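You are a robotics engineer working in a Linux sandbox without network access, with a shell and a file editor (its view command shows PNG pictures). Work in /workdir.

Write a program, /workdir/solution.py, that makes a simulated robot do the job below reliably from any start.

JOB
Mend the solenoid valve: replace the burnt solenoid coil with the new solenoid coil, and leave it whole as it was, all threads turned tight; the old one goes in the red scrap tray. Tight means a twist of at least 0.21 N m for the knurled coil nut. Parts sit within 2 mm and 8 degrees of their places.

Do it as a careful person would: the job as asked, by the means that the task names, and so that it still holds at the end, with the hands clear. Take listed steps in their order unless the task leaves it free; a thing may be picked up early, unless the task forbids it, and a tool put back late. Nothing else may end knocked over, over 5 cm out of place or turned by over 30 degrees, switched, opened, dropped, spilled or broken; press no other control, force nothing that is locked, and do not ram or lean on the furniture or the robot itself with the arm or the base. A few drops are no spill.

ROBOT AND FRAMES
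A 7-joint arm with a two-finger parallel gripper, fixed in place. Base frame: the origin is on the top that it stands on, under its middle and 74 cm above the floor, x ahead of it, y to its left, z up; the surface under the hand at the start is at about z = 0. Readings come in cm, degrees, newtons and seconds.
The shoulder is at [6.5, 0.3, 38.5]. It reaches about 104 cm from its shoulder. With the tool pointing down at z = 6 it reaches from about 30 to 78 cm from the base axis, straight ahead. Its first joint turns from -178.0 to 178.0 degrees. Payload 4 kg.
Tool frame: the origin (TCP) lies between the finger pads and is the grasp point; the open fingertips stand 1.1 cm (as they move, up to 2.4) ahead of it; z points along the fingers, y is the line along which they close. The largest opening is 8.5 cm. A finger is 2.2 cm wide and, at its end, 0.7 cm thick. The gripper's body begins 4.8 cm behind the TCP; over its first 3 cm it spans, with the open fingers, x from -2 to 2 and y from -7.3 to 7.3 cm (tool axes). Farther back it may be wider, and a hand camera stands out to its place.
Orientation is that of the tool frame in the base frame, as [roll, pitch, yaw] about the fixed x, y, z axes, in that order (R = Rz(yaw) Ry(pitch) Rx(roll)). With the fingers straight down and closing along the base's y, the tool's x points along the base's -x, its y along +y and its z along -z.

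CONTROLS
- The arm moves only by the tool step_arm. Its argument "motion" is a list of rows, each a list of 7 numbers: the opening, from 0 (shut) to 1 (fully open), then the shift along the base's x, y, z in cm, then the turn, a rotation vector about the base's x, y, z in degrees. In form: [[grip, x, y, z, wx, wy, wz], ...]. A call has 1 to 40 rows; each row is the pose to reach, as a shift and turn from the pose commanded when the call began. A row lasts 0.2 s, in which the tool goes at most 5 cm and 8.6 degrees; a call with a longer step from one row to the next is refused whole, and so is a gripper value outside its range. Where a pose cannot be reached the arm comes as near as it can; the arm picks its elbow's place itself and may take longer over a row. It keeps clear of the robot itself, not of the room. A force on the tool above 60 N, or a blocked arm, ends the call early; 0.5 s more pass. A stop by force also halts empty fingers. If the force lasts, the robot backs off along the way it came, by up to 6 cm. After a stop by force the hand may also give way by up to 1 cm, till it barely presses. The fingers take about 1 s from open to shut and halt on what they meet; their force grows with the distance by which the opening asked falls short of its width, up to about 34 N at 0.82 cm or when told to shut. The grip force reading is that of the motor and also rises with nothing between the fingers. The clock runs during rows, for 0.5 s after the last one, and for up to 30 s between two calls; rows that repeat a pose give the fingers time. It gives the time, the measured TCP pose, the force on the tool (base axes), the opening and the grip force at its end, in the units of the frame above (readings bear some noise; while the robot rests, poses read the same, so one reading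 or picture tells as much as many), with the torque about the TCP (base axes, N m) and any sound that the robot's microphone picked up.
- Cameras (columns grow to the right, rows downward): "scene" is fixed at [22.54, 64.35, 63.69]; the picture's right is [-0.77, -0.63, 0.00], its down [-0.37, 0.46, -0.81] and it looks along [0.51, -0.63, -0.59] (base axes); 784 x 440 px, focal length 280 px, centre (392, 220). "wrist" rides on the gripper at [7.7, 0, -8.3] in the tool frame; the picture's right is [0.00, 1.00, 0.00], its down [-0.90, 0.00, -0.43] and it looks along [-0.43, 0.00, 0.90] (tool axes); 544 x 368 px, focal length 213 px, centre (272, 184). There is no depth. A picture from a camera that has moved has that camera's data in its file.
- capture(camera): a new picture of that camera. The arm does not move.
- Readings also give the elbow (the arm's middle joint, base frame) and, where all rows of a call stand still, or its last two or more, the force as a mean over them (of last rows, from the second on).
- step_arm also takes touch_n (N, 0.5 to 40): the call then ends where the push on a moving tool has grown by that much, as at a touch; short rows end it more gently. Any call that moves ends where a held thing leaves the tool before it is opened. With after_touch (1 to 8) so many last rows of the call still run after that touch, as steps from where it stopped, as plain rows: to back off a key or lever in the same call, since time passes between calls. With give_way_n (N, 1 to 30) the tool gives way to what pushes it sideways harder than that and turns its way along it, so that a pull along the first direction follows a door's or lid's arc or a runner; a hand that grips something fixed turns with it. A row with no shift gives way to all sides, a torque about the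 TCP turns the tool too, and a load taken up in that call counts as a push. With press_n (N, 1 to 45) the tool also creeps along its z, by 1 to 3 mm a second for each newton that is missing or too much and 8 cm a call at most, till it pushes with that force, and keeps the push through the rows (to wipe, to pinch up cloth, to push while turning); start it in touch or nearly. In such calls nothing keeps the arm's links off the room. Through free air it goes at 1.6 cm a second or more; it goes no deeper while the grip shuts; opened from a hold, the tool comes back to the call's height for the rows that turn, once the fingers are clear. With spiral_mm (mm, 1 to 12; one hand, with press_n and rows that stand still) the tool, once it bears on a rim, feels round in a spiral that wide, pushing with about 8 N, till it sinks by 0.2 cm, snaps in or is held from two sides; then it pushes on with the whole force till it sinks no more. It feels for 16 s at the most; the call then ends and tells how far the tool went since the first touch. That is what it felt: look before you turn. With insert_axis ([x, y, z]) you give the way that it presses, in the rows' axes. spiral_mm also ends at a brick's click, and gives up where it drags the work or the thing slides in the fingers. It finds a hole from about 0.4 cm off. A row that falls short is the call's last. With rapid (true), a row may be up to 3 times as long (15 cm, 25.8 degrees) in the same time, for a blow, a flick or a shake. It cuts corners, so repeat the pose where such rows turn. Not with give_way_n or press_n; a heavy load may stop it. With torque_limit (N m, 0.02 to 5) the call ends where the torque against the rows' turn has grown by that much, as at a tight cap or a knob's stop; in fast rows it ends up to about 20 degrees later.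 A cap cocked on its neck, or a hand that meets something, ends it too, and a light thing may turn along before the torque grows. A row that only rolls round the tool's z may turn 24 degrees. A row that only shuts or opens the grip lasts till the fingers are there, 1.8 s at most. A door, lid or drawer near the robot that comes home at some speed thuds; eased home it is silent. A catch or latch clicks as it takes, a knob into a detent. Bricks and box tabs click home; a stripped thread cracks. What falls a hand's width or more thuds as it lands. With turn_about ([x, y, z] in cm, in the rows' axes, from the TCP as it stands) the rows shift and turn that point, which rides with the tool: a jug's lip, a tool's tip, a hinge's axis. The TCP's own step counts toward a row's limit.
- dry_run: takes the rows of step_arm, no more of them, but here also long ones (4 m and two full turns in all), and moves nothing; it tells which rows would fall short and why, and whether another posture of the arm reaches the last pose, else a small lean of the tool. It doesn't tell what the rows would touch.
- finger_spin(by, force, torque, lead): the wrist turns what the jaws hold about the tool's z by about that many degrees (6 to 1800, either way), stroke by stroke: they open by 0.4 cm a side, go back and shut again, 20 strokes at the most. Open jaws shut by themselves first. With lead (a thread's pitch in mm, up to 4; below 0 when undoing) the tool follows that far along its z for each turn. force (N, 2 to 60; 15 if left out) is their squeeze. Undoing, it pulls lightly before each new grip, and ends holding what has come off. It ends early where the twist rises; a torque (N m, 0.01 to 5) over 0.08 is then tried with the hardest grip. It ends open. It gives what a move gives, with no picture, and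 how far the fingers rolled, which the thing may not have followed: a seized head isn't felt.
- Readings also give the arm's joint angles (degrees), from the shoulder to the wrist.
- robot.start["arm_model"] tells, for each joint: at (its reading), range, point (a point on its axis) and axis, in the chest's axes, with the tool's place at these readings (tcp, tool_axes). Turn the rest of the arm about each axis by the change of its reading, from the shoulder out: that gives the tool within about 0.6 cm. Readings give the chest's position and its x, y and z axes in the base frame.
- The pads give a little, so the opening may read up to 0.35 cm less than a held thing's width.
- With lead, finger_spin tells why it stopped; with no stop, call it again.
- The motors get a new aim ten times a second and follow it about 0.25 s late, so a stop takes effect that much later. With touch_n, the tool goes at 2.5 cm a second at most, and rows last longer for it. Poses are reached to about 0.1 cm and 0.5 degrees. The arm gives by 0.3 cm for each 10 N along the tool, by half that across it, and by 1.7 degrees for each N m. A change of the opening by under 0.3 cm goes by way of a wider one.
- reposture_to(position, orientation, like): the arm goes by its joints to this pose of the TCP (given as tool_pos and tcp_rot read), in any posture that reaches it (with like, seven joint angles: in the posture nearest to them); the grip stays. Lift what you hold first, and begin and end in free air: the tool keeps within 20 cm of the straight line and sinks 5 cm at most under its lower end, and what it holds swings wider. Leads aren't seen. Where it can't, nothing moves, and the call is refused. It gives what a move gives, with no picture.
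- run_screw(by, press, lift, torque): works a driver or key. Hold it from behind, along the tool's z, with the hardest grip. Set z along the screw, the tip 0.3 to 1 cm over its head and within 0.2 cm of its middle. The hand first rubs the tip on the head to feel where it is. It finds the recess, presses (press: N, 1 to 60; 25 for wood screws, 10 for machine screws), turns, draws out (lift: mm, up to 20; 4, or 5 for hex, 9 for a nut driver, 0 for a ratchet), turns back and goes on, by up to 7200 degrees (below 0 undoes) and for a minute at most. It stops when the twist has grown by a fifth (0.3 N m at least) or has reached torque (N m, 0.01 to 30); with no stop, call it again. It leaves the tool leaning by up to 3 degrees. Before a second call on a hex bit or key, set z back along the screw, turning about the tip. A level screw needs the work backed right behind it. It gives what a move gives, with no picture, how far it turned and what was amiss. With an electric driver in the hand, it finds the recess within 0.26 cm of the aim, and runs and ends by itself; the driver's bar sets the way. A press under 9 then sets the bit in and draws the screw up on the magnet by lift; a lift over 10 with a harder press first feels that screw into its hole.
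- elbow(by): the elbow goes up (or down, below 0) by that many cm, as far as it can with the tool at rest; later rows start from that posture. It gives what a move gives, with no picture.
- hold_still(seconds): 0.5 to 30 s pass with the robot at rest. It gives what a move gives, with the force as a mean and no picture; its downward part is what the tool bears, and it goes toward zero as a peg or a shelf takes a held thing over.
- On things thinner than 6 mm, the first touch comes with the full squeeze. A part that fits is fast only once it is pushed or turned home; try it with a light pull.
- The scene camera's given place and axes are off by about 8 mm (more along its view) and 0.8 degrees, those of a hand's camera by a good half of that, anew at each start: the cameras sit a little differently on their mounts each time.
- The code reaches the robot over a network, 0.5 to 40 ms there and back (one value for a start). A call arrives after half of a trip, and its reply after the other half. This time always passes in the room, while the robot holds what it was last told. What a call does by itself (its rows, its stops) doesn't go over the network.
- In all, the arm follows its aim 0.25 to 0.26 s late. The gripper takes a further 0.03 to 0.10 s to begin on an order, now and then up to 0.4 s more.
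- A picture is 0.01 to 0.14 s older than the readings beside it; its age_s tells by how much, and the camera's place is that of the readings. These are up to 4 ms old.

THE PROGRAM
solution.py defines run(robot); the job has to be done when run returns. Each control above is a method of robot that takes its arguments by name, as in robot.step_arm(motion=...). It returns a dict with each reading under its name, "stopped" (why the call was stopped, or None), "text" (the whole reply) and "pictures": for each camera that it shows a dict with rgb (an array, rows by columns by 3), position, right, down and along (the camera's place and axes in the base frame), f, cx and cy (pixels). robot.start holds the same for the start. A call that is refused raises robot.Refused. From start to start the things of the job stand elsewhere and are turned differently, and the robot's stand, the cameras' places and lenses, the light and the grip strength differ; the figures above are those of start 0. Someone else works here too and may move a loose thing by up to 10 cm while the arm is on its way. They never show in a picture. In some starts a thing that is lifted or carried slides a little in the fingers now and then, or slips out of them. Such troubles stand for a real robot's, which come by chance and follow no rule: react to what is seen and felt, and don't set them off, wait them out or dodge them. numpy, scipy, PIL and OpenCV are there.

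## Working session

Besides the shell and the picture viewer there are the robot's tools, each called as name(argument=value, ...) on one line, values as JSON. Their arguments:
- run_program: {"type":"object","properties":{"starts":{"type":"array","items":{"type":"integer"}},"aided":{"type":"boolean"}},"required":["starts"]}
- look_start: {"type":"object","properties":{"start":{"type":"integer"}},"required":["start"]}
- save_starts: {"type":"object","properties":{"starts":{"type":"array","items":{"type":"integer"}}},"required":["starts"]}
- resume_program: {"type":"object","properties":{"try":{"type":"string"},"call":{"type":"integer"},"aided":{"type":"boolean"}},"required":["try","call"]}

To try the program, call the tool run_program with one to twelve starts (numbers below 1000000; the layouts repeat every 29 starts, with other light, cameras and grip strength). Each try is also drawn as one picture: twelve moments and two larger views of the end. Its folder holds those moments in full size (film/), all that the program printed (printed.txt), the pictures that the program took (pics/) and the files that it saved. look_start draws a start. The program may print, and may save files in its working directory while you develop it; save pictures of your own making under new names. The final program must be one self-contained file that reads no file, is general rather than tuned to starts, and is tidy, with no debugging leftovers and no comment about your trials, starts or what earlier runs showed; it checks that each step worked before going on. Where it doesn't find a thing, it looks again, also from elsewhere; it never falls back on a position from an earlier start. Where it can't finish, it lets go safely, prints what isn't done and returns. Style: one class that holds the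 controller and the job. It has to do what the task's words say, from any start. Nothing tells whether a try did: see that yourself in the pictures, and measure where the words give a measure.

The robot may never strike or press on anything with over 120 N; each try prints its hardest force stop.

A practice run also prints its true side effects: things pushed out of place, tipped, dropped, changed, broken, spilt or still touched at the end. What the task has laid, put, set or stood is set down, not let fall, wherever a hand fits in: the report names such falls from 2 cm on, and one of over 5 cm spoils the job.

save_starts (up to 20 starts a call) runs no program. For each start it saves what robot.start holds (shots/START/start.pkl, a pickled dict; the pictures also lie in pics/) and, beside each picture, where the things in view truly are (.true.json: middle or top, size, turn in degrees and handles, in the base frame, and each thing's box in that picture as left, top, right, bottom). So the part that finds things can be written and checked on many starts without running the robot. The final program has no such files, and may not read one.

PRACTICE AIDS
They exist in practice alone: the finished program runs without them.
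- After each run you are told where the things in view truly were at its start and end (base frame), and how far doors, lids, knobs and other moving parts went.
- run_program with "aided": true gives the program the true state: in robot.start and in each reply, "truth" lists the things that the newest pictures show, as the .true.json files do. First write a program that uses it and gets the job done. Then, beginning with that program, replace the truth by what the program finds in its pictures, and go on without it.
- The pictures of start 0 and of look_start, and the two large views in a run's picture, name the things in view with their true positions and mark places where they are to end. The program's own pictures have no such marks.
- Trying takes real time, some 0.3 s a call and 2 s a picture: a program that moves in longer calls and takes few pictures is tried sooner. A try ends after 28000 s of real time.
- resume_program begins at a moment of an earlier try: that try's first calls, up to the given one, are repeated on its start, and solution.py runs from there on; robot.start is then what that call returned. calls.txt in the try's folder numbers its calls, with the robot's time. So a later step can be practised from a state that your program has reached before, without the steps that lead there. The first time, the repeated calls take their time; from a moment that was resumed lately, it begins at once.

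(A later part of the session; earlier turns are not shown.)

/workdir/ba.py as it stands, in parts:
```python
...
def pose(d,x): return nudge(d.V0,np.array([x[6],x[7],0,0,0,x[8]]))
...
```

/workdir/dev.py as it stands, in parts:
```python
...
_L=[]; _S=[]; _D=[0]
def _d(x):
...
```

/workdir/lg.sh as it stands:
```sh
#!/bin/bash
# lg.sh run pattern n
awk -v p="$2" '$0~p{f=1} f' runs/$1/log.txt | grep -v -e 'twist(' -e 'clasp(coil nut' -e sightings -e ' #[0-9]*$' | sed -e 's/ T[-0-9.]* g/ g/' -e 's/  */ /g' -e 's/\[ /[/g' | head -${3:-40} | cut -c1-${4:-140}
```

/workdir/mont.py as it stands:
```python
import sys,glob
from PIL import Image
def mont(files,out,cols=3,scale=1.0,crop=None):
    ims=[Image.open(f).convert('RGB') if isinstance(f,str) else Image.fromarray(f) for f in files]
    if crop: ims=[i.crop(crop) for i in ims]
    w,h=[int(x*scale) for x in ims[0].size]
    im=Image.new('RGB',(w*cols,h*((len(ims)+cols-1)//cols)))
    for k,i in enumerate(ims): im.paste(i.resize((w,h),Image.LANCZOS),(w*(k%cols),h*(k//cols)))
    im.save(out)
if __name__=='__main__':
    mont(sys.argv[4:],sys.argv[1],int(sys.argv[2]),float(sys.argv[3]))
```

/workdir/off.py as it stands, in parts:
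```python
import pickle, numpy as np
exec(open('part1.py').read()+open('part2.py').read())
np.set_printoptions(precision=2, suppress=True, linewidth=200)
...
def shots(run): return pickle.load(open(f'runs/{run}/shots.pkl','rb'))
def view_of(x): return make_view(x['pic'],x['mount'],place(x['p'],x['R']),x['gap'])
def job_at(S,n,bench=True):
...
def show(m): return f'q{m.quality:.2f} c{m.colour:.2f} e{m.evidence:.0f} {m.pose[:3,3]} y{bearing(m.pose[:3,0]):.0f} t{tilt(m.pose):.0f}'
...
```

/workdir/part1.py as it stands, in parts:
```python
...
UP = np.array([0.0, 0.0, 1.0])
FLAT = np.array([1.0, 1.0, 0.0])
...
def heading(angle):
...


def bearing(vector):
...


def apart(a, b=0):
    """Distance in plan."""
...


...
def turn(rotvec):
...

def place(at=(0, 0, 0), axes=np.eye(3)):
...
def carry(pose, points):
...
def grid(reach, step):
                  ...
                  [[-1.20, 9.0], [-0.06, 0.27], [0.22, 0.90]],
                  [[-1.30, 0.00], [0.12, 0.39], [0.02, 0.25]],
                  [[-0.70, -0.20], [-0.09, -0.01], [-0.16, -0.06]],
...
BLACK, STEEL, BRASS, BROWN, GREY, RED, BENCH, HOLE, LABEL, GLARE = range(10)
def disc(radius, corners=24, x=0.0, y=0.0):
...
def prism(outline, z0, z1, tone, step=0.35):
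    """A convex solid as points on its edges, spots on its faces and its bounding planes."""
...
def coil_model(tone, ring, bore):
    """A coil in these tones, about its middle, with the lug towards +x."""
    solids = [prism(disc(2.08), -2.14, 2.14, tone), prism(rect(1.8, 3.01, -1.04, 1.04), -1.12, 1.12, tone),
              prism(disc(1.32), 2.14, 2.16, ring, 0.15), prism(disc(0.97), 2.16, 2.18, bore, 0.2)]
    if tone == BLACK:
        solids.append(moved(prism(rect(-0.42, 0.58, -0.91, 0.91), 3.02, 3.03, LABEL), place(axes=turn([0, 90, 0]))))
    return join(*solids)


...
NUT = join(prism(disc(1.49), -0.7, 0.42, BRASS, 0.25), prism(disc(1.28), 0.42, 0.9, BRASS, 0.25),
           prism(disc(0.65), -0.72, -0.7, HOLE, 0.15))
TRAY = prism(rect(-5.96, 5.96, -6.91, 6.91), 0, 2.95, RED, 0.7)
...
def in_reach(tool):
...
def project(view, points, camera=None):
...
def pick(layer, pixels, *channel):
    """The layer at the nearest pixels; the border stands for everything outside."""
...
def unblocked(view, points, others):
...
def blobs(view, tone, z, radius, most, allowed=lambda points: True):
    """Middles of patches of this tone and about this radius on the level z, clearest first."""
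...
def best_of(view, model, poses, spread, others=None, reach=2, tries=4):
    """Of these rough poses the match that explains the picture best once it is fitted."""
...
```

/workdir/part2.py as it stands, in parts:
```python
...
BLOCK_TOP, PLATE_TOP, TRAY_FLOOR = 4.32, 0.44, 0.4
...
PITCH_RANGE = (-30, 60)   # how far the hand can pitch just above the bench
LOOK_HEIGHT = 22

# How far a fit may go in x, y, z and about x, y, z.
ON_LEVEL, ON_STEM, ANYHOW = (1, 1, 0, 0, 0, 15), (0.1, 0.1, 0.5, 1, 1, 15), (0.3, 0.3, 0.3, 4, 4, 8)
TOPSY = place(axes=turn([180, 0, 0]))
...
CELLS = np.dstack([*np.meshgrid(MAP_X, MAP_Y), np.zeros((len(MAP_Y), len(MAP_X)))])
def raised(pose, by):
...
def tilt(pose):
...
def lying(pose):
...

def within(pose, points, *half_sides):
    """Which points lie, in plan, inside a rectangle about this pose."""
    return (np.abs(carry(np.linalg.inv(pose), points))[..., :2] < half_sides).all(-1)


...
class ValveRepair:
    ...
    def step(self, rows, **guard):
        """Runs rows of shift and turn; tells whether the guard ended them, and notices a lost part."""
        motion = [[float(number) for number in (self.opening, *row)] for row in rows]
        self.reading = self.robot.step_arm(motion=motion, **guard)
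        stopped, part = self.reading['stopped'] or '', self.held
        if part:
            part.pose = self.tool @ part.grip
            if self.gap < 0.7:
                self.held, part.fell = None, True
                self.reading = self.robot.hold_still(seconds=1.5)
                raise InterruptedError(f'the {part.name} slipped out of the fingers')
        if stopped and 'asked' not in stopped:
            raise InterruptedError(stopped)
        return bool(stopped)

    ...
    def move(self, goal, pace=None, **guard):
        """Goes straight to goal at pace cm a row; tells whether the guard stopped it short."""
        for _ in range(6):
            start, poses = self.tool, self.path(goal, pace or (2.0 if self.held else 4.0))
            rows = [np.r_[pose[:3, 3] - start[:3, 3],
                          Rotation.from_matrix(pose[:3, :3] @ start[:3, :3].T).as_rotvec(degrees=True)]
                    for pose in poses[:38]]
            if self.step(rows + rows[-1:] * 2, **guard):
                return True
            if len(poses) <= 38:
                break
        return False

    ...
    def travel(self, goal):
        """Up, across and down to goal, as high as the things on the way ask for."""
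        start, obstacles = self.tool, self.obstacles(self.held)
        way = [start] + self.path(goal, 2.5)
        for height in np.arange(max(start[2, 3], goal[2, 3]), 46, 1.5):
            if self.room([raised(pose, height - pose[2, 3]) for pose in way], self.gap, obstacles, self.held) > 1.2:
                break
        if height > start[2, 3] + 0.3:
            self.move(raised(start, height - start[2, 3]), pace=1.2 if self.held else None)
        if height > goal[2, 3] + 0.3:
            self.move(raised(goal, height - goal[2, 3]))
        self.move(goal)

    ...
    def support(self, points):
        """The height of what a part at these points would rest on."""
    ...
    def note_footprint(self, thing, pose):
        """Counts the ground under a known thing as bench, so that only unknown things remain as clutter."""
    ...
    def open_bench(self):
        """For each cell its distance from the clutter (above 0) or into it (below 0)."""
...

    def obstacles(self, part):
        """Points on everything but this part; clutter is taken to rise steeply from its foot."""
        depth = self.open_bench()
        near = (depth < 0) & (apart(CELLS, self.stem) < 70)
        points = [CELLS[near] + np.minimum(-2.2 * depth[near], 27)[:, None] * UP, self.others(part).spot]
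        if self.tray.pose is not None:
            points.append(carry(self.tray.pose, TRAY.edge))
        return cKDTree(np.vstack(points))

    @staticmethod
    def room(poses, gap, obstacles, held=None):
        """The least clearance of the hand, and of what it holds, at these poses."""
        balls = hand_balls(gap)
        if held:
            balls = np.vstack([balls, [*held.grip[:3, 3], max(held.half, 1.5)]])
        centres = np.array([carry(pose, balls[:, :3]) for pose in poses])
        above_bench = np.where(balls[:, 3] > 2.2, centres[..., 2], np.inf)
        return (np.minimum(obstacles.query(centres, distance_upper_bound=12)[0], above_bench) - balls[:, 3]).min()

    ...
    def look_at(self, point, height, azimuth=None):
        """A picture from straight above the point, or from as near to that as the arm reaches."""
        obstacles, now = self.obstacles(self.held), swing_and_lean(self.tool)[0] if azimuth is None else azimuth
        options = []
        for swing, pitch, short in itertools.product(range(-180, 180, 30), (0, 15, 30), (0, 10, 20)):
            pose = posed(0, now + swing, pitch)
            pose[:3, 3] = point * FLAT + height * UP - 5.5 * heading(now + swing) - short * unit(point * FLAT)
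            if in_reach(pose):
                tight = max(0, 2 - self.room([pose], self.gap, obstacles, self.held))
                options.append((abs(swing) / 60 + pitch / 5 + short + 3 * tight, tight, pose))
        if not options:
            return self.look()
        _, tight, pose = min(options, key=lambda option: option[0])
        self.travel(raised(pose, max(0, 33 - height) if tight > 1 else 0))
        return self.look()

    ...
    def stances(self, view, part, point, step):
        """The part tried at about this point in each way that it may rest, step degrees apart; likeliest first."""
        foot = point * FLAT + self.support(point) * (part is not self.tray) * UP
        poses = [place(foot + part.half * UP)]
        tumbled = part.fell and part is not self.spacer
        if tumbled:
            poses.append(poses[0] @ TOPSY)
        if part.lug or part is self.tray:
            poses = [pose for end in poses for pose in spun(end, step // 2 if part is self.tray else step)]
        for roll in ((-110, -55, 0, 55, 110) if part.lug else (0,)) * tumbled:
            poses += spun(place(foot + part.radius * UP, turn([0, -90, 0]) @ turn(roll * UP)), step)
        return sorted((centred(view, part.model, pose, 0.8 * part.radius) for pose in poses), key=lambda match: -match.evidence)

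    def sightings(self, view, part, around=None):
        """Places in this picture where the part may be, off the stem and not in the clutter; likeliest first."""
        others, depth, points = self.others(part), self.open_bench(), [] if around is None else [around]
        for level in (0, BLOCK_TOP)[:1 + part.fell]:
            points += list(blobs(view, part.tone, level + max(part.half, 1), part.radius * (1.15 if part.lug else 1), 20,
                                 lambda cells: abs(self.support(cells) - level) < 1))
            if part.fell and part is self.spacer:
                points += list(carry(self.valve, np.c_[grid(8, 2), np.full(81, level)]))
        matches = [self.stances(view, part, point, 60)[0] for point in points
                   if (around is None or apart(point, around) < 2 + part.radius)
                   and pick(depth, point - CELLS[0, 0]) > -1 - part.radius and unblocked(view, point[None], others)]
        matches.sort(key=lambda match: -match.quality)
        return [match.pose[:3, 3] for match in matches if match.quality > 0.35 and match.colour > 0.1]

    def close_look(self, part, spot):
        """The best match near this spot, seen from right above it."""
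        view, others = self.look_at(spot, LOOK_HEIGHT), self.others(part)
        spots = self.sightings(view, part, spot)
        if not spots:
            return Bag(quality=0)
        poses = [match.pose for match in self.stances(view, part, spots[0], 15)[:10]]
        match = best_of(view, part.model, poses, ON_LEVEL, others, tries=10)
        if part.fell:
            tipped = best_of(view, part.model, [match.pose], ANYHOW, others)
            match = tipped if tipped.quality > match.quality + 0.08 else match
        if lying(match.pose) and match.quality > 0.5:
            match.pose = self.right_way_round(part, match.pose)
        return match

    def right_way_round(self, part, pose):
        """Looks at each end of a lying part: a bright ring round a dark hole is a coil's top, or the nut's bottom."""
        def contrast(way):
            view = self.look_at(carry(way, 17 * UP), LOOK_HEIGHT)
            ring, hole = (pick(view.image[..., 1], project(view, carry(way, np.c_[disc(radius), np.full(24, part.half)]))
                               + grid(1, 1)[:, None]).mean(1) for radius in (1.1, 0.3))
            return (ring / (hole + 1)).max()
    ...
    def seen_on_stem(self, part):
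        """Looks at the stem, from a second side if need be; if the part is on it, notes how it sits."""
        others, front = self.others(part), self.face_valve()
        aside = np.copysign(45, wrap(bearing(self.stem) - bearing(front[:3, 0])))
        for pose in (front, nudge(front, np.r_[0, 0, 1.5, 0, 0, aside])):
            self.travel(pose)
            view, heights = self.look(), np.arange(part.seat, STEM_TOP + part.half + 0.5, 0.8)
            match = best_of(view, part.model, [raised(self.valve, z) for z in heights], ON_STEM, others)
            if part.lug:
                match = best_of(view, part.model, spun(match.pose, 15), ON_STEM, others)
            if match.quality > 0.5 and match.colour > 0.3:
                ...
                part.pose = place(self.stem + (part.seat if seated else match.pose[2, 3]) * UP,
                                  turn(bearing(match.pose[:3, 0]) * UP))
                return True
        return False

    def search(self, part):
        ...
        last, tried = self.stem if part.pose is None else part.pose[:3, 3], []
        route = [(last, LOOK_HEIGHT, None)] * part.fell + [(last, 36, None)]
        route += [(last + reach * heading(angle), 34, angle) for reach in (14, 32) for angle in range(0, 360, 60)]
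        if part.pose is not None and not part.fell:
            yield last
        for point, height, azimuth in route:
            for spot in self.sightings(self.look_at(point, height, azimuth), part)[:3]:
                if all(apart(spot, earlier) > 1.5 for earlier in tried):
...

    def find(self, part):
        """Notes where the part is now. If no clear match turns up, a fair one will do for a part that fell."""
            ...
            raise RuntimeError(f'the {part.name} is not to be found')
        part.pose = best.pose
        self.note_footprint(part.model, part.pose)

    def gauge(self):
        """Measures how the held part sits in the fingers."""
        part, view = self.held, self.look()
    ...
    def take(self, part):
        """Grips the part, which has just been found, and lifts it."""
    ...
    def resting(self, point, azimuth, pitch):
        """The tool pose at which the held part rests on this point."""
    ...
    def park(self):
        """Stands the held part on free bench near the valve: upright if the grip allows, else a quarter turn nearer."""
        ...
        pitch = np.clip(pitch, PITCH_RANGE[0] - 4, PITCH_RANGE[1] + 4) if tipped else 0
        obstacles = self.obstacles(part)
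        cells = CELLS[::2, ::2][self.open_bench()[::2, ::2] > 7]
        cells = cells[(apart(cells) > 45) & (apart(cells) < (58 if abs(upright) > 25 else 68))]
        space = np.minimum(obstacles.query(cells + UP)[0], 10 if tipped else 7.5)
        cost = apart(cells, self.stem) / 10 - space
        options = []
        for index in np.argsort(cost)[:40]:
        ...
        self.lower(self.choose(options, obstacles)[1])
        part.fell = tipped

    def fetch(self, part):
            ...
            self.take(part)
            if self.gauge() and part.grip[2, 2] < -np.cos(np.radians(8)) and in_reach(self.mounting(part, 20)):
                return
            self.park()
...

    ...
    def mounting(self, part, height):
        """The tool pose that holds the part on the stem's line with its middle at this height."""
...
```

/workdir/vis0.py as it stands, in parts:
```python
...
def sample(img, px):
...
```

View /workdir/v/a.png

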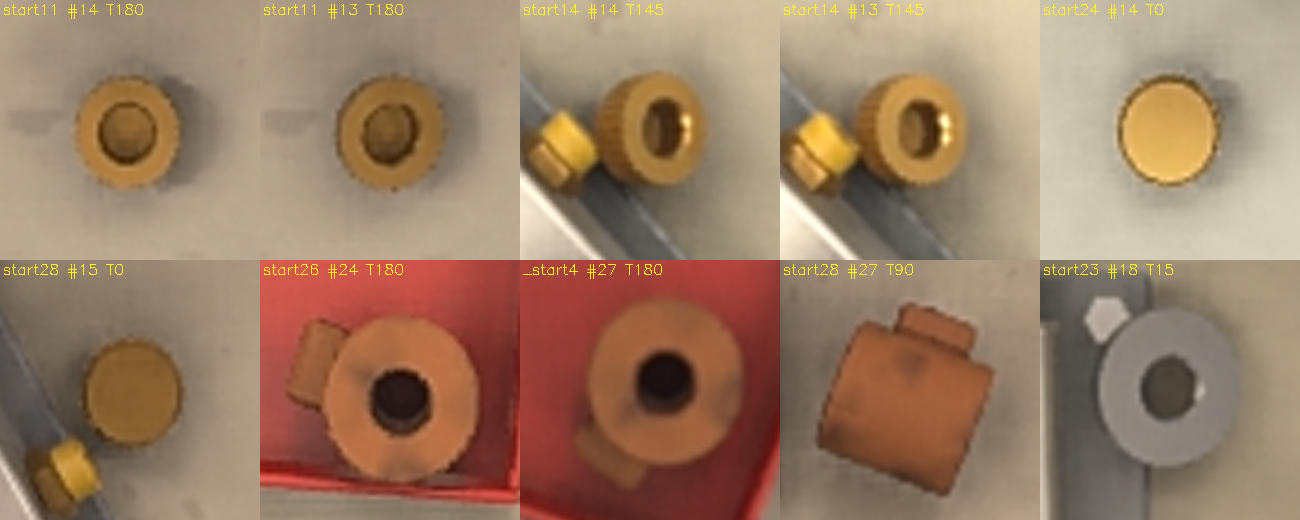

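```bash
cd /workdir && cat > t10.py <<'E'
from off import *
import glob
for run in sorted(glob.glob('runs/02[01]_start*'))[::2]+['runs/021_start26','runs/021_start28']:
    S=shots(run[5:]); out=[]
    for n,x in enumerate(S):
        T=[t for t in x['truth'] if 'burnt' in t['name'] and t['centre'][2]<4]
        if not T or x['p'][2]>23 or apart(x['p'],np.array(T[0]['centre']))>9 or x['gap']<4.6: continue
        v=view_of(x); P=np.array(T[0]['centre'],float)
        sh=np.log(v.image+8); sh=np.dstack([sh[...,1],sh[...,0]-sh[...,1],sh[...,1]-sh[...,2]]); sh-=np.median(sh[v.bench],axis=0)
        lug=heading(T[0]['yaw']-90)*(T[0]['tilt']==0)
        px=project(v,P-0.5*lug+np.c_[disc(1.65 if T[0]['tilt']==0 else 1.2),np.full(24,2.1)])
        tr=x['poses']['scrap tray']; pt=project(v,carry(tr,np.c_[disc(4.5),np.full(24,.4)]))
        print(run[5:],n,T[0]['tilt'],np.percentile(pick(sh,px),[25,75],axis=0).T.ravel(),'tray',np.percentile(pick(sh,pt),[25,75],axis=0).T.ravel()); break
E
OMP_NUM_THREADS=1 python3 t10.py
```

```text
020_start12 21 0 [-0.55 -0.48  0.33  0.36  0.18  0.26] tray [-1.01 -0.85  0.73  0.81 -0.06 -0.05]
020_start16 21 0 [-0.53 -0.47  0.33  0.37  0.18  0.26] tray [-0.95 -0.79  0.69  0.78 -0.06 -0.05]
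020_start18 21 0 [-0.54 -0.46  0.32  0.36  0.18  0.25] tray [-1.01 -0.82  0.74  0.82 -0.06 -0.05]
020_start20 21 0 [-0.53 -0.44  0.33  0.36  0.19  0.25] tray [-0.97 -0.8   0.71  0.79 -0.06 -0.05]
020_start22 21 0 [-0.55 -0.49  0.32  0.36  0.17  0.24] tray [-1.01 -0.83  0.7   0.75 -0.06 -0.05]
021_start10 21 0 [-0.55 -0.47  0.33  0.36  0.19  0.24] tray [-0.96 -0.76  0.67  0.78 -0.06 -0.04]
021_start13 83 0 [-0.57 -0.51  0.32  0.36  0.17  0.24] tray [-1.03 -0.83  0.72  0.8  -0.06 -0.05]
021_start23 22 0 [-0.54 -0.49  0.31  0.36  0.15  0.21] tray [-0.92 -0.81  0.79  0.86 -0.05 -0.04]
021_start27 22 180 [-0.61 -0.51  0.36  0.39  0.23  0.26] tray [-0.74 -0.2   0.04  0.8  -0.04  0.  ]
021_start4 23 180 [-0.59 -0.52  0.36  0.38  0.24  0.27] tray [-1.13 -0.78  0.59  0.85 -0.05 -0.02]
021_start26 21 180 [-0.57 -0.52  0.36  0.39  0.23  0.27] tray [-0.88 -0.07  0.03  0.84 -0.05 -0.  ]
021_start28 27 90 [-0.55 -0.49  0.37  0.38  0.27  0.28] tray [-1.52 -1.02 -0.05  0.   -0.1  -0.07]
```

```bash
cd /workdir && python3 - <<'E'
s=open('part1.py').read()
s=s.replace("[[-1.30, 0.00], [0.12, 0.39], [0.02, 0.25]]","[[-1.30, 0.00], [0.12, 0.46], [0.02, 0.34]]")
s=s.replace("prism(disc(0.97), 2.16, 2.18, bore, 0.2)]","prism(disc(0.97), 2.16, 2.18, bore, 0.2),\n              prism(disc(0.85), -2.16, -2.14, bore, 0.2)]")
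s=s.replace("prism(disc(0.65), -0.72, -0.7, HOLE, 0.15))","prism(disc(0.85), -0.72, -0.7, BRASS, 0.15))")
open('part1.py','w').write(s)
s=open('part2.py').read()
s=s.replace("            if self.gap < 0.7:","            if self.gap < 2 * part.radius - 1:")
a=s.index("    def obstacles(self, part):"); b=s.index("    @staticmethod\n    def room")
s=s[:a]+'''    def obstacles(self, part, sheer=False):
        """Points on everything but this part; clutter is taken to rise steeply from its foot, or even sheer."""
        depth = self.open_bench()
        near = apart(CELLS, self.stem) < 70
        clutter = near & (depth < 0)
        points = [CELLS[clutter] + np.minimum(-2.2 * depth[clutter], CLUTTER_TOP)[:, None] * UP, self.others(part).spot]
        if sheer:
            walls = near & (depth > -13) & (cv2.dilate((depth < -3).astype(np.uint8), np.ones((5, 5))) > 0)
            points += [CELLS[walls] + z * UP for z in range(CLUTTER_TOP, 0, -3)]
        if self.tray.pose is not None:
            points.append(carry(self.tray.pose, TRAY.edge))
        return cKDTree(np.vstack(points))

'''+s[b:]
s=s.replace("LOOK_HEIGHT = 22\n","LOOK_HEIGHT = 22\nCLUTTER_TOP = 27          # how high unknown things on the bench are taken to be\n")
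s=s.replace("start, obstacles = self.tool, self.obstacles(self.held)\n","start, obstacles = self.tool, self.obstacles(self.held, sheer=True)\n")
s=s.replace("obstacles, now = self.obstacles(self.held), swing_and_lean","obstacles, now = self.obstacles(self.held, sheer=True), swing_and_lean")
a=s.index("    def sightings(self"); b=s.index("    def close_look(self")
s=s[:a]+'''    def sightings(self, view, part, around=None):
        """Places in this picture where the part may be, off the stem and with bench round about; likeliest first."""
        others, depth, points = self.others(part), self.open_bench(), [] if around is None else [around]
        for level in (0, BLOCK_TOP) if part.fell else (0,):
            points += list(blobs(view, part.tone, level + max(part.half, 1), part.radius * (1.15 if part.lug else 1), 20,
                                 lambda cells: abs(self.support(cells) - level) < 1))
            if part.fell and part is self.spacer:
                points += list(carry(self.valve, np.c_[grid(8, 2), np.full(81, level)]))

        def plausible(point):
            about = pick(depth, (point - CELLS[0, 0])[:2] + disc(1.3 * part.radius + 3))
            return (24 < apart(point) < 98 and (around is None or apart(point, around) < 2 + part.radius)
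                    and (about > 0).mean() > 0.55 and (part is self.tray or unblocked(view, point[None], others)))
        matches = sorted((self.stances(view, part, point, 60)[0] for point in filter(plausible, points)),
                         key=lambda match: -match.quality)
        return [match.pose[:3, 3] for match in matches if match.quality > 0.35 and match.colour > 0.1]

'''+s[b:]
s=s.replace("for roll in ((-110, -55, 0, 55, 110) if part.lug else (0,)) * tumbled:","for roll in ((-110, -55, 0, 55, 110) if part.lug else (0,)) if tumbled else ():")
s=s.replace('''        route = [(last, LOOK_HEIGHT, None)] * part.fell + [(last, 36, None)]
        route += [(last + reach * heading(angle), 34, angle) for reach in (14, 32) for angle in range(0, 360, 60)]
        if part.pose is not None and not part.fell:
            yield last
''','''        route = [(last, 36, None)]
        route += [(last + reach * heading(angle), 34, angle) for reach in (14, 32) for angle in range(0, 360, 60)]
        if part.pose is not None and last[2] < 5:
            yield last
''')
s=s.replace('''        part.pose = best.pose
        self.note_footprint(part.model, part.pose)
''','''        part.pose = best.pose
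        self.note_footprint(part.model, part.pose)
        if tilt(part.pose) < 8 and self.obstacles(part).query(part.pose[:3, 3])[0] > part.radius + 1.5:
            part.fell = False
''')
s=s.replace('''                                  turn(bearing(match.pose[:3, 0]) * UP))
                return True''','''                                  turn(bearing(match.pose[:3, 0]) * UP))
                part.fell = False
                return True''')
s=s.replace("        part.fell = tipped\n","        part.fell = part.fell or tipped\n")
s=s.replace('''            if self.gauge() and part.grip[2, 2] < -np.cos(np.radians(8)) and in_reach(self.mounting(part, 20)):
''','''            straight = not part.fell and self.gauge() and part.grip[2, 2] < -np.cos(np.radians(8))
            if straight and in_reach(self.mounting(part, 20)):
''')
s=s.replace('''        for _ in range(6):
            self.find(part)
            self.take(part)''','''        for _ in range(8):
            self.find(part)
            self.take(part)''')
s=s.replace('''        cost = apart(cells, self.stem) / 10 - space
''','''        cost = apart(cells, self.stem) / 10 - space - np.minimum(pick(depth, cells - CELLS[0, 0]), 16) / 8
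''').replace('''        obstacles = self.obstacles(part)
        cells = CELLS[::2, ::2][self.open_bench()[::2, ::2] > 7]''','''        obstacles, depth = self.obstacles(part), self.open_bench()
        cells = CELLS[::2, ::2][depth[::2, ::2] > 7]''')
open('part2.py','w').write(s)
E
cat > t10.py <<'E'
from off import *
for run,n,nm in [('021_start11',14,'nut'),('021_start14',14,'nut'),('021_start24',14,'nut'),('021_start25',14,'nut'),('021_start28',15,'nut'),('021_start26',24,'burnt'),('021_start4',27,'burnt'),('021_start28',27,'burnt'),('021_start23',18,'spacer')]:
    S=shots(run); job,v=job_at(S,n); part=getattr(job,nm); part.fell=True
    t=[t for t in S[n]['truth'] if nm in t['name']][0]
    job.look_at=lambda *a: v; job.right_way_round=lambda p,pose:pose
    m=job.close_look(part,np.array(t['centre'])+.3)
    print(run,nm,t['centre'],t['tilt'],show(m) if m.quality else None)
    if nm=='nut': print('   ',[show(best_of(v,NUT,[P],ON_LEVEL))[:16] for P in [place(m.pose[:3,3]),place(m.pose[:3,3])@TOPSY]])
E
OMP_NUM_THREADS=1 python3 t10.py
```

```text
021_start11 nut [28.7, 40.7, 0.9] 180 q0.99 c0.91 e63 [28.75 40.8   0.85] y-0 t180
    ['q0.92 c0.90 e58 ', 'q0.99 c0.92 e63 ']
021_start14 nut [25.7, 55.0, 1.4] 145 q0.72 c0.61 e42 [25.8  55.    0.85] y0 t180
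    ['q0.71 c0.66 e40 ', 'q0.72 c0.61 e41 ']
021_start24 nut [58.0, -6.3, 0.9] 0 q1.06 c0.94 e69 [58.03 -6.27  0.85] y-2 t0
    ['q1.06 c0.94 e69 ', 'q0.83 c0.94 e48 ']
021_start25 nut [44.5, 49.1, 0.9] 0 q0.96 c0.86 e62 [44.48 49.06  0.85] y-5 t0
    ['q0.95 c0.86 e61 ', 'q0.86 c0.89 e51 ']
021_start28 nut [47.3, 17.3, 0.9] 0 q0.90 c0.89 e56 [47.25 17.2   0.85] y-2 t0
    ['q0.92 c0.88 e58 ', 'q0.75 c0.89 e41 ']
021_start26 burnt [70.1, 2.3, 2.6] 180 q0.81 c0.59 e89 [69.95  1.97  2.54] y73 t180
021_start4 burnt [67.0, -30.3, 2.6] 180 q0.80 c0.62 e87 [ 67.13 -30.83   2.54] y119 t180
021_start28 burnt [51.8, 80.4, 1.9] 90 q0.83 c0.96 e107 [51.41 80.02  2.1 ] y39 t90
021_start23 spacer [31.0, 44.5, 1.0] 15 q0.99 c0.99 e78 [31.01 44.52  0.46] y6 t0
```

```bash
cd /workdir && cat > t10.py <<'E'
from off import *
import glob
res={}
for run in sorted(glob.glob('runs/0[12][0189]_start*')):
    try: S=shots(run[5:])
    except: continue
    for n,x in enumerate(S):
        T=[t for t in x['truth'] or [] if 'nut' in t['name'] and t['centre'][2]<4]
        if not T or x['p'][2]>23 or x['p'][2]<20 or x['gap']<4: continue
        P=np.array(T[0]['centre'],float); pic=x['pic']
        if apart(np.array(pic['position']),P)>4: continue
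        v=view_of(x); P=place(P*FLAT+.85*UP)
        a,b=[best_of(v,NUT,[Q],ON_LEVEL,reach=4) for Q in (P,P@TOPSY)]
        g=[]
        for r in (0.85,):
            px=project(v,a.pose[:3,3]+np.c_[np.vstack([disc(r) for r in (.6,.75,.9)]),np.full(72,.85)])
            g.append(np.linalg.norm(pick(v.slope,px),axis=1).mean()/pick(v.image[...,0],px).mean())
        res.setdefault(T[0]['tilt'],[]).append((round(a.evidence-b.evidence),round(float(g[0]),3)))
for k,v in res.items(): print(k,sorted(v))
E
OMP_NUM_THREADS=1 python3 t10.py
```

```text
180 [(-5, 0.191), (-2, 0.182)]
0 [(11, 0.008), (11, 0.01), (12, 0.012), (12, 0.014), (13, 0.008), (13, 0.01), (13, 0.01), (13, 0.01), (13, 0.011), (13, 0.012), (13, 0.013), (14, 0.009), (14, 0.01), (14, 0.013), (15, 0.007), (15, 0.009), (15, 0.01), (15, 0.011), (15, 0.011), (15, 0.014), (16, 0.008), (16, 0.009), (16, 0.016), (16, 0.019), (17, 0.008), (17, 0.01), (17, 0.017), (18, 0.009), (18, 0.019), (20, 0.018)]
145 [(-3, 0.229), (0, 0.2), (0, 0.211), (4, 0.235), (20, 0.205)]
```

```bash
cd /workdir && python3 - <<'E'
s=open('part2.py').read()
s=s.replace('''        if lying(match.pose) and match.quality > 0.5:
            match.pose = self.right_way_round(part, match.pose)
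''','''        if lying(match.pose) and match.quality > 0.5:
            match.pose = self.right_way_round(part, match.pose)
        elif part is self.nut and part.fell:
            face = project(view, match.pose[:3, 3] + np.vstack([circle(radius, part.half) for radius in (0.6, 0.75, 0.9)]))
            bored = np.linalg.norm(pick(view.slope, face), axis=1).mean() > 0.07 * pick(view.image, face, 0).mean()
            match.pose = place(match.pose[:3, 3], turn([180 * bored, 0, 0]))
''')
s=s.replace("carry(way, np.c_[disc(radius), np.full(24, part.half)])","carry(way, circle(radius, part.half))")
s=s.replace('''def within(''','''def circle(radius, z):
    return np.c_[disc(radius), np.full(24, z)]


def within(''')
open('part2.py','w').write(s)
E
cat > fault2.py <<'E'

import random as _rnd
def _main(job):
    rs=_rnd.Random(int(job.robot.start['pictures']['wrist']['rgb'].astype(int).sum())+_SEED)
    todo={p.name for p in rs.sample([job.nut,job.upper,job.new],2)}
    lower,hover=job.lower,job.hover
    def lw(pose):
        p=job.held
        if p.name not in todo: return lower(pose)
        todo.discard(p.name)
        spot=(pose@p.grip)[:3,3]*FLAT
        job.travel(raised(pose,12))
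        job.move(raised(job.resting(spot,bearing(spot),rs.choice([55,62])),rs.choice([1,3,6,9])))
        job.reading=job.robot.step_arm(motion=[[1.]+[0.]*6]*3)
        job.reading=job.robot.step_arm(motion=[[1.,0,0,k,0,0,0] for k in (2,4,6,8,8)])
        _L.append(f"{job.reading['time']:6.1f} DROP {p.name} {_d(job.tool)}")
        job.step(np.zeros((2,6)))
    def hv(part):
        if part.name in todo and part is job.new: job.park()
        return hover(part)
    job.lower,job.hover=lw,hv
    job.run()
E
(cat part1.py part2.py dev.py fault2.py; echo '_SEED=1') > solution.py; python3 -c "import ast;ast.parse(open('solution.py').read())"
```

```text
(no output)
```

run_program(starts=[0,1,2,5,9,10,12,16,21,24], aided=true)

```text
start 0: the program ran to its end; ended at 1388 s after 809 calls; force stops 4, the hardest at 60 N; side effects: none; picture: runs/022_start0/film.png
truly, at the start (base frame, cm): solenoid coil middle [53.4, -3.5, 2.2], turned 136.0 degrees; coil spacer middle [52.3, -15.6, 10.3], turned -45.0 degrees; solenoid coil middle [52.0, -15.9, 12.8], turned -45.0 degrees; knurled coil nut middle [52.3, -15.6, 15.8], turned -45.0 degrees; burnt solenoid coil middle [52.0, -15.9, 7.7], turned -45.0 degrees; red scrap tray top [73.5, -32.5, 0.4], turned -45.0 degrees; leaflet middle [70.3, 6.7, 13.3], turned -53.0 degrees
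truly, at the end (base frame, cm): solenoid coil middle [46.3, 3.5, 1.9], turned -85.0 degrees; coil spacer middle [38.0, -32.1, 0.5], turned -45.0 degrees; solenoid coil middle [47.4, -36.0, 1.9], turned -116.0 degrees; knurled coil nut middle [41.9, -24.0, 0.9], turned 122.0 degrees; burnt solenoid coil middle [74.0, -32.5, 2.6], turned 67.0 degrees; red scrap tray top [73.5, -32.5, 0.4], turned -45.0 degrees; leaflet middle [70.3, 6.7, 13.3], turned -53.0 degrees
Stopped: the new coil could not be gripped straight. Not done: fit the new coil; fit the spacer; fit the sound coil; screw the nut tight; check the tray; check the valve.
real 1547 troubles ["the sound coil slipped out of the fingers'", "the new coil slipped out of the fingers') ", 'stopped in row 2: the force on the tool pa', 'stopped in row 2: the force on the tool pa', 'stopped in row 2: the force on the tool pa', 'stopped in row 2: the force on the tool pa']

start 1: the program ran to its end; ended at 569 s after 317 calls; force stops 0; side effects: none; picture: runs/022_start1/film.png
truly, at the start (base frame, cm): solenoid coil middle [42.0, 13.1, 2.2], turned -67.0 degrees; coil spacer middle [43.8, 31.1, 10.3], turned 45.0 degrees; solenoid coil middle [44.2, 30.8, 12.8], turned 45.0 degrees; knurled coil nut middle [43.8, 31.1, 15.8], turned 45.0 degrees; burnt solenoid coil middle [44.2, 30.8, 7.7], turned 45.0 degrees; red scrap tray top [60.8, 52.3, 0.4], turned 45.0 degrees; leaflet middle [19.5, 40.9, 13.3], turned 35.0 degrees
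truly, at the end (base frame, cm): solenoid coil middle [44.2, 30.8, 7.7], turned 45.0 degrees; coil spacer middle [43.9, 31.1, 10.3], turned 44.0 degrees; solenoid coil middle [44.2, 30.8, 12.9], turned 45.0 degrees; knurled coil nut middle [53.7, 20.4, 1.5], turned -40.0 degrees; burnt solenoid coil middle [60.9, 52.5, 2.6], turned 131.0 degrees; red scrap tray top [60.8, 52.3, 0.4], turned 45.0 degrees
Stopped: the coil nut is not to be found. Not done: screw the nut tight; check the tray; check the valve.
real 696 troubles ["the coil nut slipped out of the fingers') ", "the sound coil slipped out of the fingers'", "coil nut is not to be found') "]

start 2: the program ran to its end; ended at 848 s after 512 calls; force stops 0; side effects: none; picture: runs/022_start2/film.png
truly, at the start (base frame, cm): solenoid coil middle [32.2, 49.7, 2.2], turned 20.0 degrees; coil spacer middle [19.0, 53.0, 10.3], turned 90.0 degrees; solenoid coil middle [19.5, 53.0, 12.8], turned 90.0 degrees; knurled coil nut middle [19.0, 53.0, 15.8], turned 90.0 degrees; burnt solenoid coil middle [19.5, 53.0, 7.7], turned 90.0 degrees; red scrap tray top [16.0, 80.0, 0.4], turned 90.0 degrees; leaflet middle [-15.6, 46.0, 13.3], turned 88.0 degrees
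truly, at the end (base frame, cm): solenoid coil middle [19.4, 53.0, 7.7], turned 90.0 degrees; coil spacer middle [19.0, 53.0, 10.3], turned 91.0 degrees; solenoid coil middle [19.5, 53.0, 12.9], turned 90.0 degrees; knurled coil nut middle [34.3, 46.0, 1.5], turned 143.0 degrees; burnt solenoid coil middle [16.0, 79.7, 2.6], turned 168.0 degrees; red scrap tray top [16.0, 80.0, 0.4], turned 90.0 degrees
Stopped: the coil nut is not to be found. Not done: screw the nut tight; check the tray; check the valve.
real 1005 troubles ["the coil nut slipped out of the fingers') ", "the spacer slipped out of the fingers') ", "the new coil slipped out of the fingers') ", "the arm fell short of a pose') ", "the coil nut slipped out of the fingers') ", "the coil nut slipped out of the fingers') "]

start 5: the program ran to its end; ended at 412 s after 273 calls; force stops 0; side effects: none; picture: runs/022_start5/film.png
truly, at the start (base frame, cm): solenoid coil middle [55.3, 17.7, 2.2], turned 156.0 degrees; coil spacer middle [48.0, 26.0, 10.3], turned 0.0 degrees; solenoid coil middle [48.0, 25.5, 12.8], turned 0.0 degrees; knurled coil nut middle [48.0, 26.0, 15.8], turned 0.0 degrees; burnt solenoid coil middle [48.0, 25.5, 7.7], turned 0.0 degrees; red scrap tray top [75.0, 29.0, 0.4], turned 0.0 degrees
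truly, at the end (base frame, cm): solenoid coil middle [55.3, 17.7, 2.2], turned 156.0 degrees; coil spacer middle [38.0, 37.9, 0.5], turned 0.0 degrees; solenoid coil middle [30.5, 31.1, 2.2], turned 85.0 degrees; knurled coil nut middle [46.1, 11.9, 0.9], turned 166.0 degrees; burnt solenoid coil middle [75.2, 29.1, 2.6], turned 112.0 degrees; red scrap tray top [75.0, 29.0, 0.4], turned 0.0 degrees; scrap tray middle [75.0, 29.0, 1.5], turned 0.0 degrees
Stopped: the arm fell short of a pose. Not done: fit the new coil; fit the spacer; fit the sound coil; screw the nut tight; check the tray; check the valve.
real 489 troubles ["the sound coil slipped out of the fingers'", "the arm fell short of a pose') ", "the arm fell short of a pose') ", "the arm fell short of a pose') ", "the arm fell short of a pose') ", "the arm fell short of a pose') "]

start 9: the program ran to its end; ended at 587 s after 337 calls; force stops 0; side effects: none; picture: runs/022_start9/film.png
truly, at the start (base frame, cm): solenoid coil middle [16.9, 70.4, 2.2], turned 99.0 degrees; coil spacer middle [26.0, 52.0, 10.3], turned -90.0 degrees; solenoid coil middle [25.5, 52.0, 12.8], turned -90.0 degrees; knurled coil nut middle [26.0, 52.0, 15.8], turned -90.0 degrees; burnt solenoid coil middle [25.5, 52.0, 7.7], turned -90.0 degrees; red scrap tray top [29.0, 25.0, 0.4], turned -90.0 degrees
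truly, at the end (base frame, cm): solenoid coil middle [25.5, 52.0, 7.7], turned -90.0 degrees; coil spacer middle [26.0, 52.0, 10.3], turned -91.0 degrees; solenoid coil middle [12.8, 84.5, 1.9], turned 175.0 degrees; knurled coil nut middle [11.8, 52.0, 0.9], turned -43.0 degrees; burnt solenoid coil middle [29.3, 25.5, 2.6], turned 131.0 degrees; red scrap tray top [29.0, 25.0, 0.4], turned -90.0 degrees
Stopped: a part lies out of reach. Not done: fit the sound coil; screw the nut tight; check the tray; check the valve.
real 709 troubles ["the sound coil slipped out of the fingers'", "the new coil slipped out of the fingers') ", "the fingers missed the new coil') ", "the spacer slipped out of the fingers') ", "rt lies out of reach') "]

start 10: the program ran to its end; ended at 504 s after 365 calls; force stops 0; side effects: wm lower is still touched; picture: runs/022_start10/film.png
truly, at the start (base frame, cm): solenoid coil middle [61.3, 37.5, 2.2], turned -143.0 degrees; coil spacer middle [55.2, 18.4, 10.3], turned -135.0 degrees; solenoid coil middle [54.8, 18.7, 12.8], turned -135.0 degrees; knurled coil nut middle [55.2, 18.4, 15.8], turned -135.0 degrees; burnt solenoid coil middle [54.8, 18.7, 7.7], turned -135.0 degrees; red scrap tray top [38.2, -2.8, 0.4], turned -135.0 degrees
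truly, at the end (base frame, cm): solenoid coil middle [45.3, 26.3, 13.9], turned 176.0 degrees; coil spacer middle [54.1, 1.9, 0.5], turned -136.0 degrees; solenoid coil middle [49.8, 32.3, 2.2], turned -136.0 degrees; knurled coil nut middle [42.2, 26.2, 0.9], turned 67.0 degrees; burnt solenoid coil middle [38.8, -2.6, 2.6], turned 86.0 degrees; red scrap tray top [38.2, -2.8, 0.4], turned -135.0 degrees; scrap tray middle [38.2, -2.8, 1.5], turned -135.0 degrees; leaflet middle [84.9, 6.3, 13.3], turned -139.0 degrees
Stopped: the hand could not be freed. Not done: fit the new coil; fit the spacer; fit the sound coil; screw the nut tight; check the tray; check the valve.
The hand could not be taken clear: the hand could not be freed.
real 614 troubles ["the coil nut slipped out of the fingers') ", "the arm fell short of a pose') ", "the arm fell short of a pose') ", "the arm fell short of a pose') ", "the arm fell short of a pose') ", "the arm fell short of a pose') "]

start 12: the program ran to its end; ended at 639 s after 398 calls; force stops 0; side effects: none; picture: runs/022_start12/film.png
truly, at the start (base frame, cm): solenoid coil middle [42.3, 30.5, 2.2], turned -25.0 degrees; coil spacer middle [34.0, 38.0, 10.3], turned 90.0 degrees; solenoid coil middle [34.5, 38.0, 12.8], turned 90.0 degrees; knurled coil nut middle [34.0, 38.0, 15.8], turned 90.0 degrees; burnt solenoid coil middle [34.5, 38.0, 7.7], turned 90.0 degrees; red scrap tray top [31.0, 65.0, 0.4], turned 90.0 degrees
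truly, at the end (base frame, cm): solenoid coil middle [40.5, 22.0, 2.2], turned 91.0 degrees; coil spacer middle [52.0, 32.0, 0.5], turned 90.0 degrees; solenoid coil middle [46.5, 48.0, 2.2], turned 90.0 degrees; knurled coil nut middle [45.5, 39.1, 0.9], turned -154.0 degrees; burnt solenoid coil middle [31.3, 65.5, 2.6], turned 155.0 degrees; red scrap tray top [31.0, 65.0, 0.4], turned 90.0 degrees
Stopped: the arm fell short of a pose. Not done: fit the new coil; fit the spacer; fit the sound coil; screw the nut tight; check the tray; check the valve.
real 723 troubles ["the coil nut slipped out of the fingers') ", "the new coil slipped out of the fingers') ", "the arm fell short of a pose') ", "the arm fell short of a pose') ", "the fingers missed the new coil') ", "the arm fell short of a pose') "]

start 16: the program ran to its end; ended at 1145 s after 622 calls; force stops 0; side effects: none; picture: runs/022_start16/film.png
truly, at the start (base frame, cm): solenoid coil middle [37.6, 31.7, 2.2], turned 90.0 degrees; coil spacer middle [43.0, 21.0, 10.3], turned 0.0 degrees; solenoid coil middle [43.0, 20.5, 12.8], turned 0.0 degrees; knurled coil nut middle [43.0, 21.0, 15.8], turned 0.0 degrees; burnt solenoid coil middle [43.0, 20.5, 7.7], turned 0.0 degrees; red scrap tray top [70.0, 24.0, 0.4], turned 0.0 degrees; leaflet middle [50.1, 47.8, 13.3], turned -8.0 degrees
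truly, at the end (base frame, cm): solenoid coil middle [43.0, 20.5, 7.7], turned 0.0 degrees; coil spacer middle [43.0, 21.0, 10.2], turned 0.0 degrees; solenoid coil middle [43.0, 20.6, 12.8], turned -1.0 degrees; knurled coil nut middle [43.0, 21.0, 15.8], turned 128.0 degrees; burnt solenoid coil middle [70.4, 24.0, 2.6], turned 109.0 degrees; red scrap tray top [70.0, 24.0, 0.4], turned 0.0 degrees; leaflet middle [50.1, 47.8, 13.3], turned -8.0 degrees; scrap tray middle [70.0, 24.0, 1.5], turned 0.0 degrees
Stopped: the sound coil does not look right on the valve. Not done: check the valve.
real 1224 troubles ["the sound coil slipped out of the fingers'", "the new coil slipped out of the fingers') ", "the new coil slipped out of the fingers') ", "the new coil slipped out of the fingers') ", "the new coil slipped out of the fingers') ", "the sound coil slipped out of the fingers'"]

start 21: the program ran to its end; ended at 459 s after 296 calls; force stops 0; side effects: none; picture: runs/022_start21/film.png
truly, at the start (base frame, cm): solenoid coil middle [41.0, 36.8, 2.2], turned -20.0 degrees; coil spacer middle [34.0, 48.0, 10.3], turned 90.0 degrees; solenoid coil middle [34.5, 48.0, 12.8], turned 90.0 degrees; knurled coil nut middle [34.0, 48.0, 15.8], turned 90.0 degrees; burnt solenoid coil middle [34.5, 48.0, 7.7], turned 90.0 degrees; red scrap tray top [31.0, 75.0, 0.4], turned 90.0 degrees; leaflet middle [1.3, 48.6, 13.3], turned 95.0 degrees
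truly, at the end (base frame, cm): solenoid coil middle [49.5, 40.5, 2.7], turned -178.0 degrees; coil spacer middle [52.3, 38.1, 0.5], turned 82.0 degrees; solenoid coil middle [32.5, 32.1, 2.2], turned 90.0 degrees; knurled coil nut middle [45.6, 44.8, 0.9], turned -79.0 degrees
Stopped: the arm fell short of a pose. Not done: fit the new coil; fit the spacer; fit the sound coil; screw the nut tight; check the tray; check the valve.
real 534 troubles ["the coil nut slipped out of the fingers') ", "the new coil slipped out of the fingers') ", "the arm fell short of a pose') ", "the arm fell short of a pose') ", "the arm fell short of a pose') ", "the arm fell short of a pose') "]

start 24: the program ran to its end; ended at 598 s after 352 calls; force stops 0; side effects: none; picture: runs/022_start24/film.png
truly, at the start (base frame, cm): solenoid coil middle [51.1, -28.1, 2.2], turned 128.0 degrees; coil spacer middle [53.0, -19.0, 10.3], turned 0.0 degrees; solenoid coil middle [53.0, -19.5, 12.8], turned 0.0 degrees; knurled coil nut middle [53.0, -19.0, 15.8], turned 0.0 degrees; burnt solenoid coil middle [53.0, -19.5, 7.7], turned 0.0 degrees; red scrap tray top [80.0, -16.0, 0.4], turned 0.0 degrees; leaflet middle [45.5, 14.2, 13.3], turned 17.0 degrees
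truly, at the end (base frame, cm): solenoid coil middle [58.2, -5.9, 1.9], turned 145.0 degrees; coil spacer middle [53.0, -19.1, 10.3], turned 0.0 degrees; solenoid coil middle [53.0, -19.5, 7.7], turned 1.0 degrees; knurled coil nut middle [42.5, -29.4, 0.9], turned -108.0 degrees; burnt solenoid coil middle [80.0, -16.0, 2.6], turned 79.0 degrees; red scrap tray top [80.0, -16.0, 0.4], turned 0.0 degrees; scrap tray middle [80.0, -16.0, 1.5], turned 0.0 degrees
Stopped: the sound coil is not to be found. Not done: fit the sound coil; screw the nut tight; check the tray; check the valve.
real 681 troubles ["the coil nut slipped out of the fingers') ", "the new coil slipped out of the fingers') ", "the new coil slipped out of the fingers') ", "sound coil is not to be found') "]
```

```bash
cd /workdir && ./lg.sh 022_start5 'put_on\\(new' 24 135; echo;  grep -B6 -m1 -A3 'choose' <(./lg.sh 022_start21 'DROP new' 60 135) ; ./lg.sh 022_start21 'DROP new' 80 135 | grep -A12 -m1 'choose' | tail -9
```

```text
 310.9 put_on(new coil) -> !!InterruptedError('the arm fell short of a pose') 
 310.9 fetch(new coil) -> !!InterruptedError('the arm fell short of a pose') 
 310.9 find(new coil) -> [55.15 17.32 2.14]y66t0
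 310.9 close_look(new coil,[55.18 17.34 2.14]) -> q1.11/c0.94@[55.15 17.32 2.14]y66t0 
 310.9 look_at([55.18 17.34 2.14],22) -> view [50.04 15.32 21.95]y21t180 F[-0.4, 0.0, 0.1] g5.88 0.0 q[-12, 45, -53, 97, -139, -59, 147
 313.6 take(new coil) -> !!InterruptedError('the arm fell short of a pose') [55.18 17.33 2.14]y67t0
 313.6 choose() -> (0.75,[55.15 17.32 5.09]y76t180) 
 317.6 move() -> False [54.44 16.87 19.63]y69t180 F[-0.4, -0.1, -0.5] g6.39 0.1 q[-11, 95, -118, 88, -84, -118, 175]
 321.1 recover() -> 
 322.1 put_on(new coil) -> !!InterruptedError('the arm fell short of a pose') 
 322.1 fetch(new coil) -> !!InterruptedError('the arm fell short of a pose') 
 322.1 find(new coil) -> [55.17 17.34 2.14]y66t0
 322.1 close_look(new coil,[55.18 17.33 2.14]) -> q1.11/c0.95@[55.17 17.34 2.14]y66t0 
 322.1 look_at([55.18 17.33 2.14],22) -> view [53.27 12.13 21.97]y69t180 F[-0.1, 0.5, -0.8] g6.39 0.0 q[-18, 92, -117, 92, -90, -117, 1
 322.1 move() -> False [54.43 16.63 21.97]y69t180 F[-0.7, -0.3, 0.0] g6.39 0.1 q[-13, 88, -113, 87, -91, -113, 175]
 325.6 take(new coil) -> !!InterruptedError('the arm fell short of a pose') [55.14 17.35 2.14]y66t0
 325.6 choose() -> (0.75,[55.17 17.34 5.09]y76t180) 
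 328.4 move() -> False [53.31 12.69 20.18]y69t180 F[-0.5, -0.2, -0.4] g6.39 0.0 q[-18, 92, -114, 93, -89, -114, 175]
 332.2 recover() -> 
 333.1 put_on(new coil) -> !!InterruptedError('the arm fell short of a pose') 
 333.1 fetch(new coil) -> !!InterruptedError('the arm fell short of a pose') 
 333.1 find(new coil) -> [55.15 17.35 2.14]y66t0
 333.1 close_look(new coil,[55.14 17.35 2.14]) -> q1.07/c0.95@[55.15 17.35 2.14]y66t0 
 333.1 look_at([55.14 17.35 2.14],22) -> view [53.19 11.86 22.06]y69t180 F[0.0, -0.8, 1.2] g6.39 0.0 q[-18, 91, -117, 92, -90, -118, 17

 350.3 find(new coil) -> [49.18 41.33 2.14]y-88t180
 350.3 look_at([44. 32.11 10.27],36,None) -> view [39.54 28.69 36.08]y36t180 F[0.6, -0.5, 0.3] g5.1 0.0 q[-3, 52, -93, 89, -128, -93, 1
 350.3 move() -> False [42.09 30.64 12.44]y36t125 F[0.5, 0.3, -0.8] g5.1 0.1 q[4, 88, -57, 145, -15, -99, 59]
 355.1 close_look(new coil,[49.42 40.66 2.1 ]) -> q0.93/c0.97@[49.18 41.33 2.14]y-88t180 
 355.1 look_at([49.42 40.66 2.1 ],22) -> view [44.82 37.64 21.88]y36t180 F[0.4, -0.5, 0.1] g5.1 0.1 q[11, 67, -80, 81, -114, -84, 128]
 360.3 take(new coil) -> !!InterruptedError('the arm fell short of a pose') [49.26 41.06 2.14]y-78t180
 360.3 choose() -> (0.75,[49.22 39.79 3.03]y92t120) 
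 366.1 move() -> False [48.66 38.93 21.72]y73t134 F[-0.3, -0.2, -1.1] g6.4 0.0 q[-15, 102, -111, 102, -88, -67, 175]
 369.2 recover() -> 
 370.2 put_on(new coil) -> !!InterruptedError('the arm fell short of a pose') 
 370.2 fetch(new coil) -> !!InterruptedError('the arm fell short of a pose') 
 370.2 find(new coil) -> [49.19 41.29 2.14]y-88t180
 370.2 close_look(new coil,[49.26 41.06 2.14]) -> q1.00/c0.97@[49.19 41.29 2.14]y-88t180 
 370.2 look_at([49.26 41.06 2.14],22) -> view [48.07 35.68 22.01]y79t180 F[0.1, -0.4, 0.1] g6.4 0.1 q[8, 78, -97, 78, -100, -98, 171]
 370.2 move() -> False [48.53 38.95 22.02]y73t134 F[0.4, 0.2, -0.3] g6.4 0.1 q[-15, 101, -110, 102, -88, -66, 175]
 373.5 take(new coil) -> !!InterruptedError('the arm fell short of a pose') [49.21 41.22 2.14]y-86t180
 373.5 choose() -> (0.75,[49.25 39.75 3.03]y92t120) 
 377.9 move() -> False [48.53 37.27 21.25]y83t155 F[0.1, -0.3, -0.9] g6.4 0.1 q[-3, 96, -117, 93, -86, -92, 176]
 381.2 recover() -> 
```

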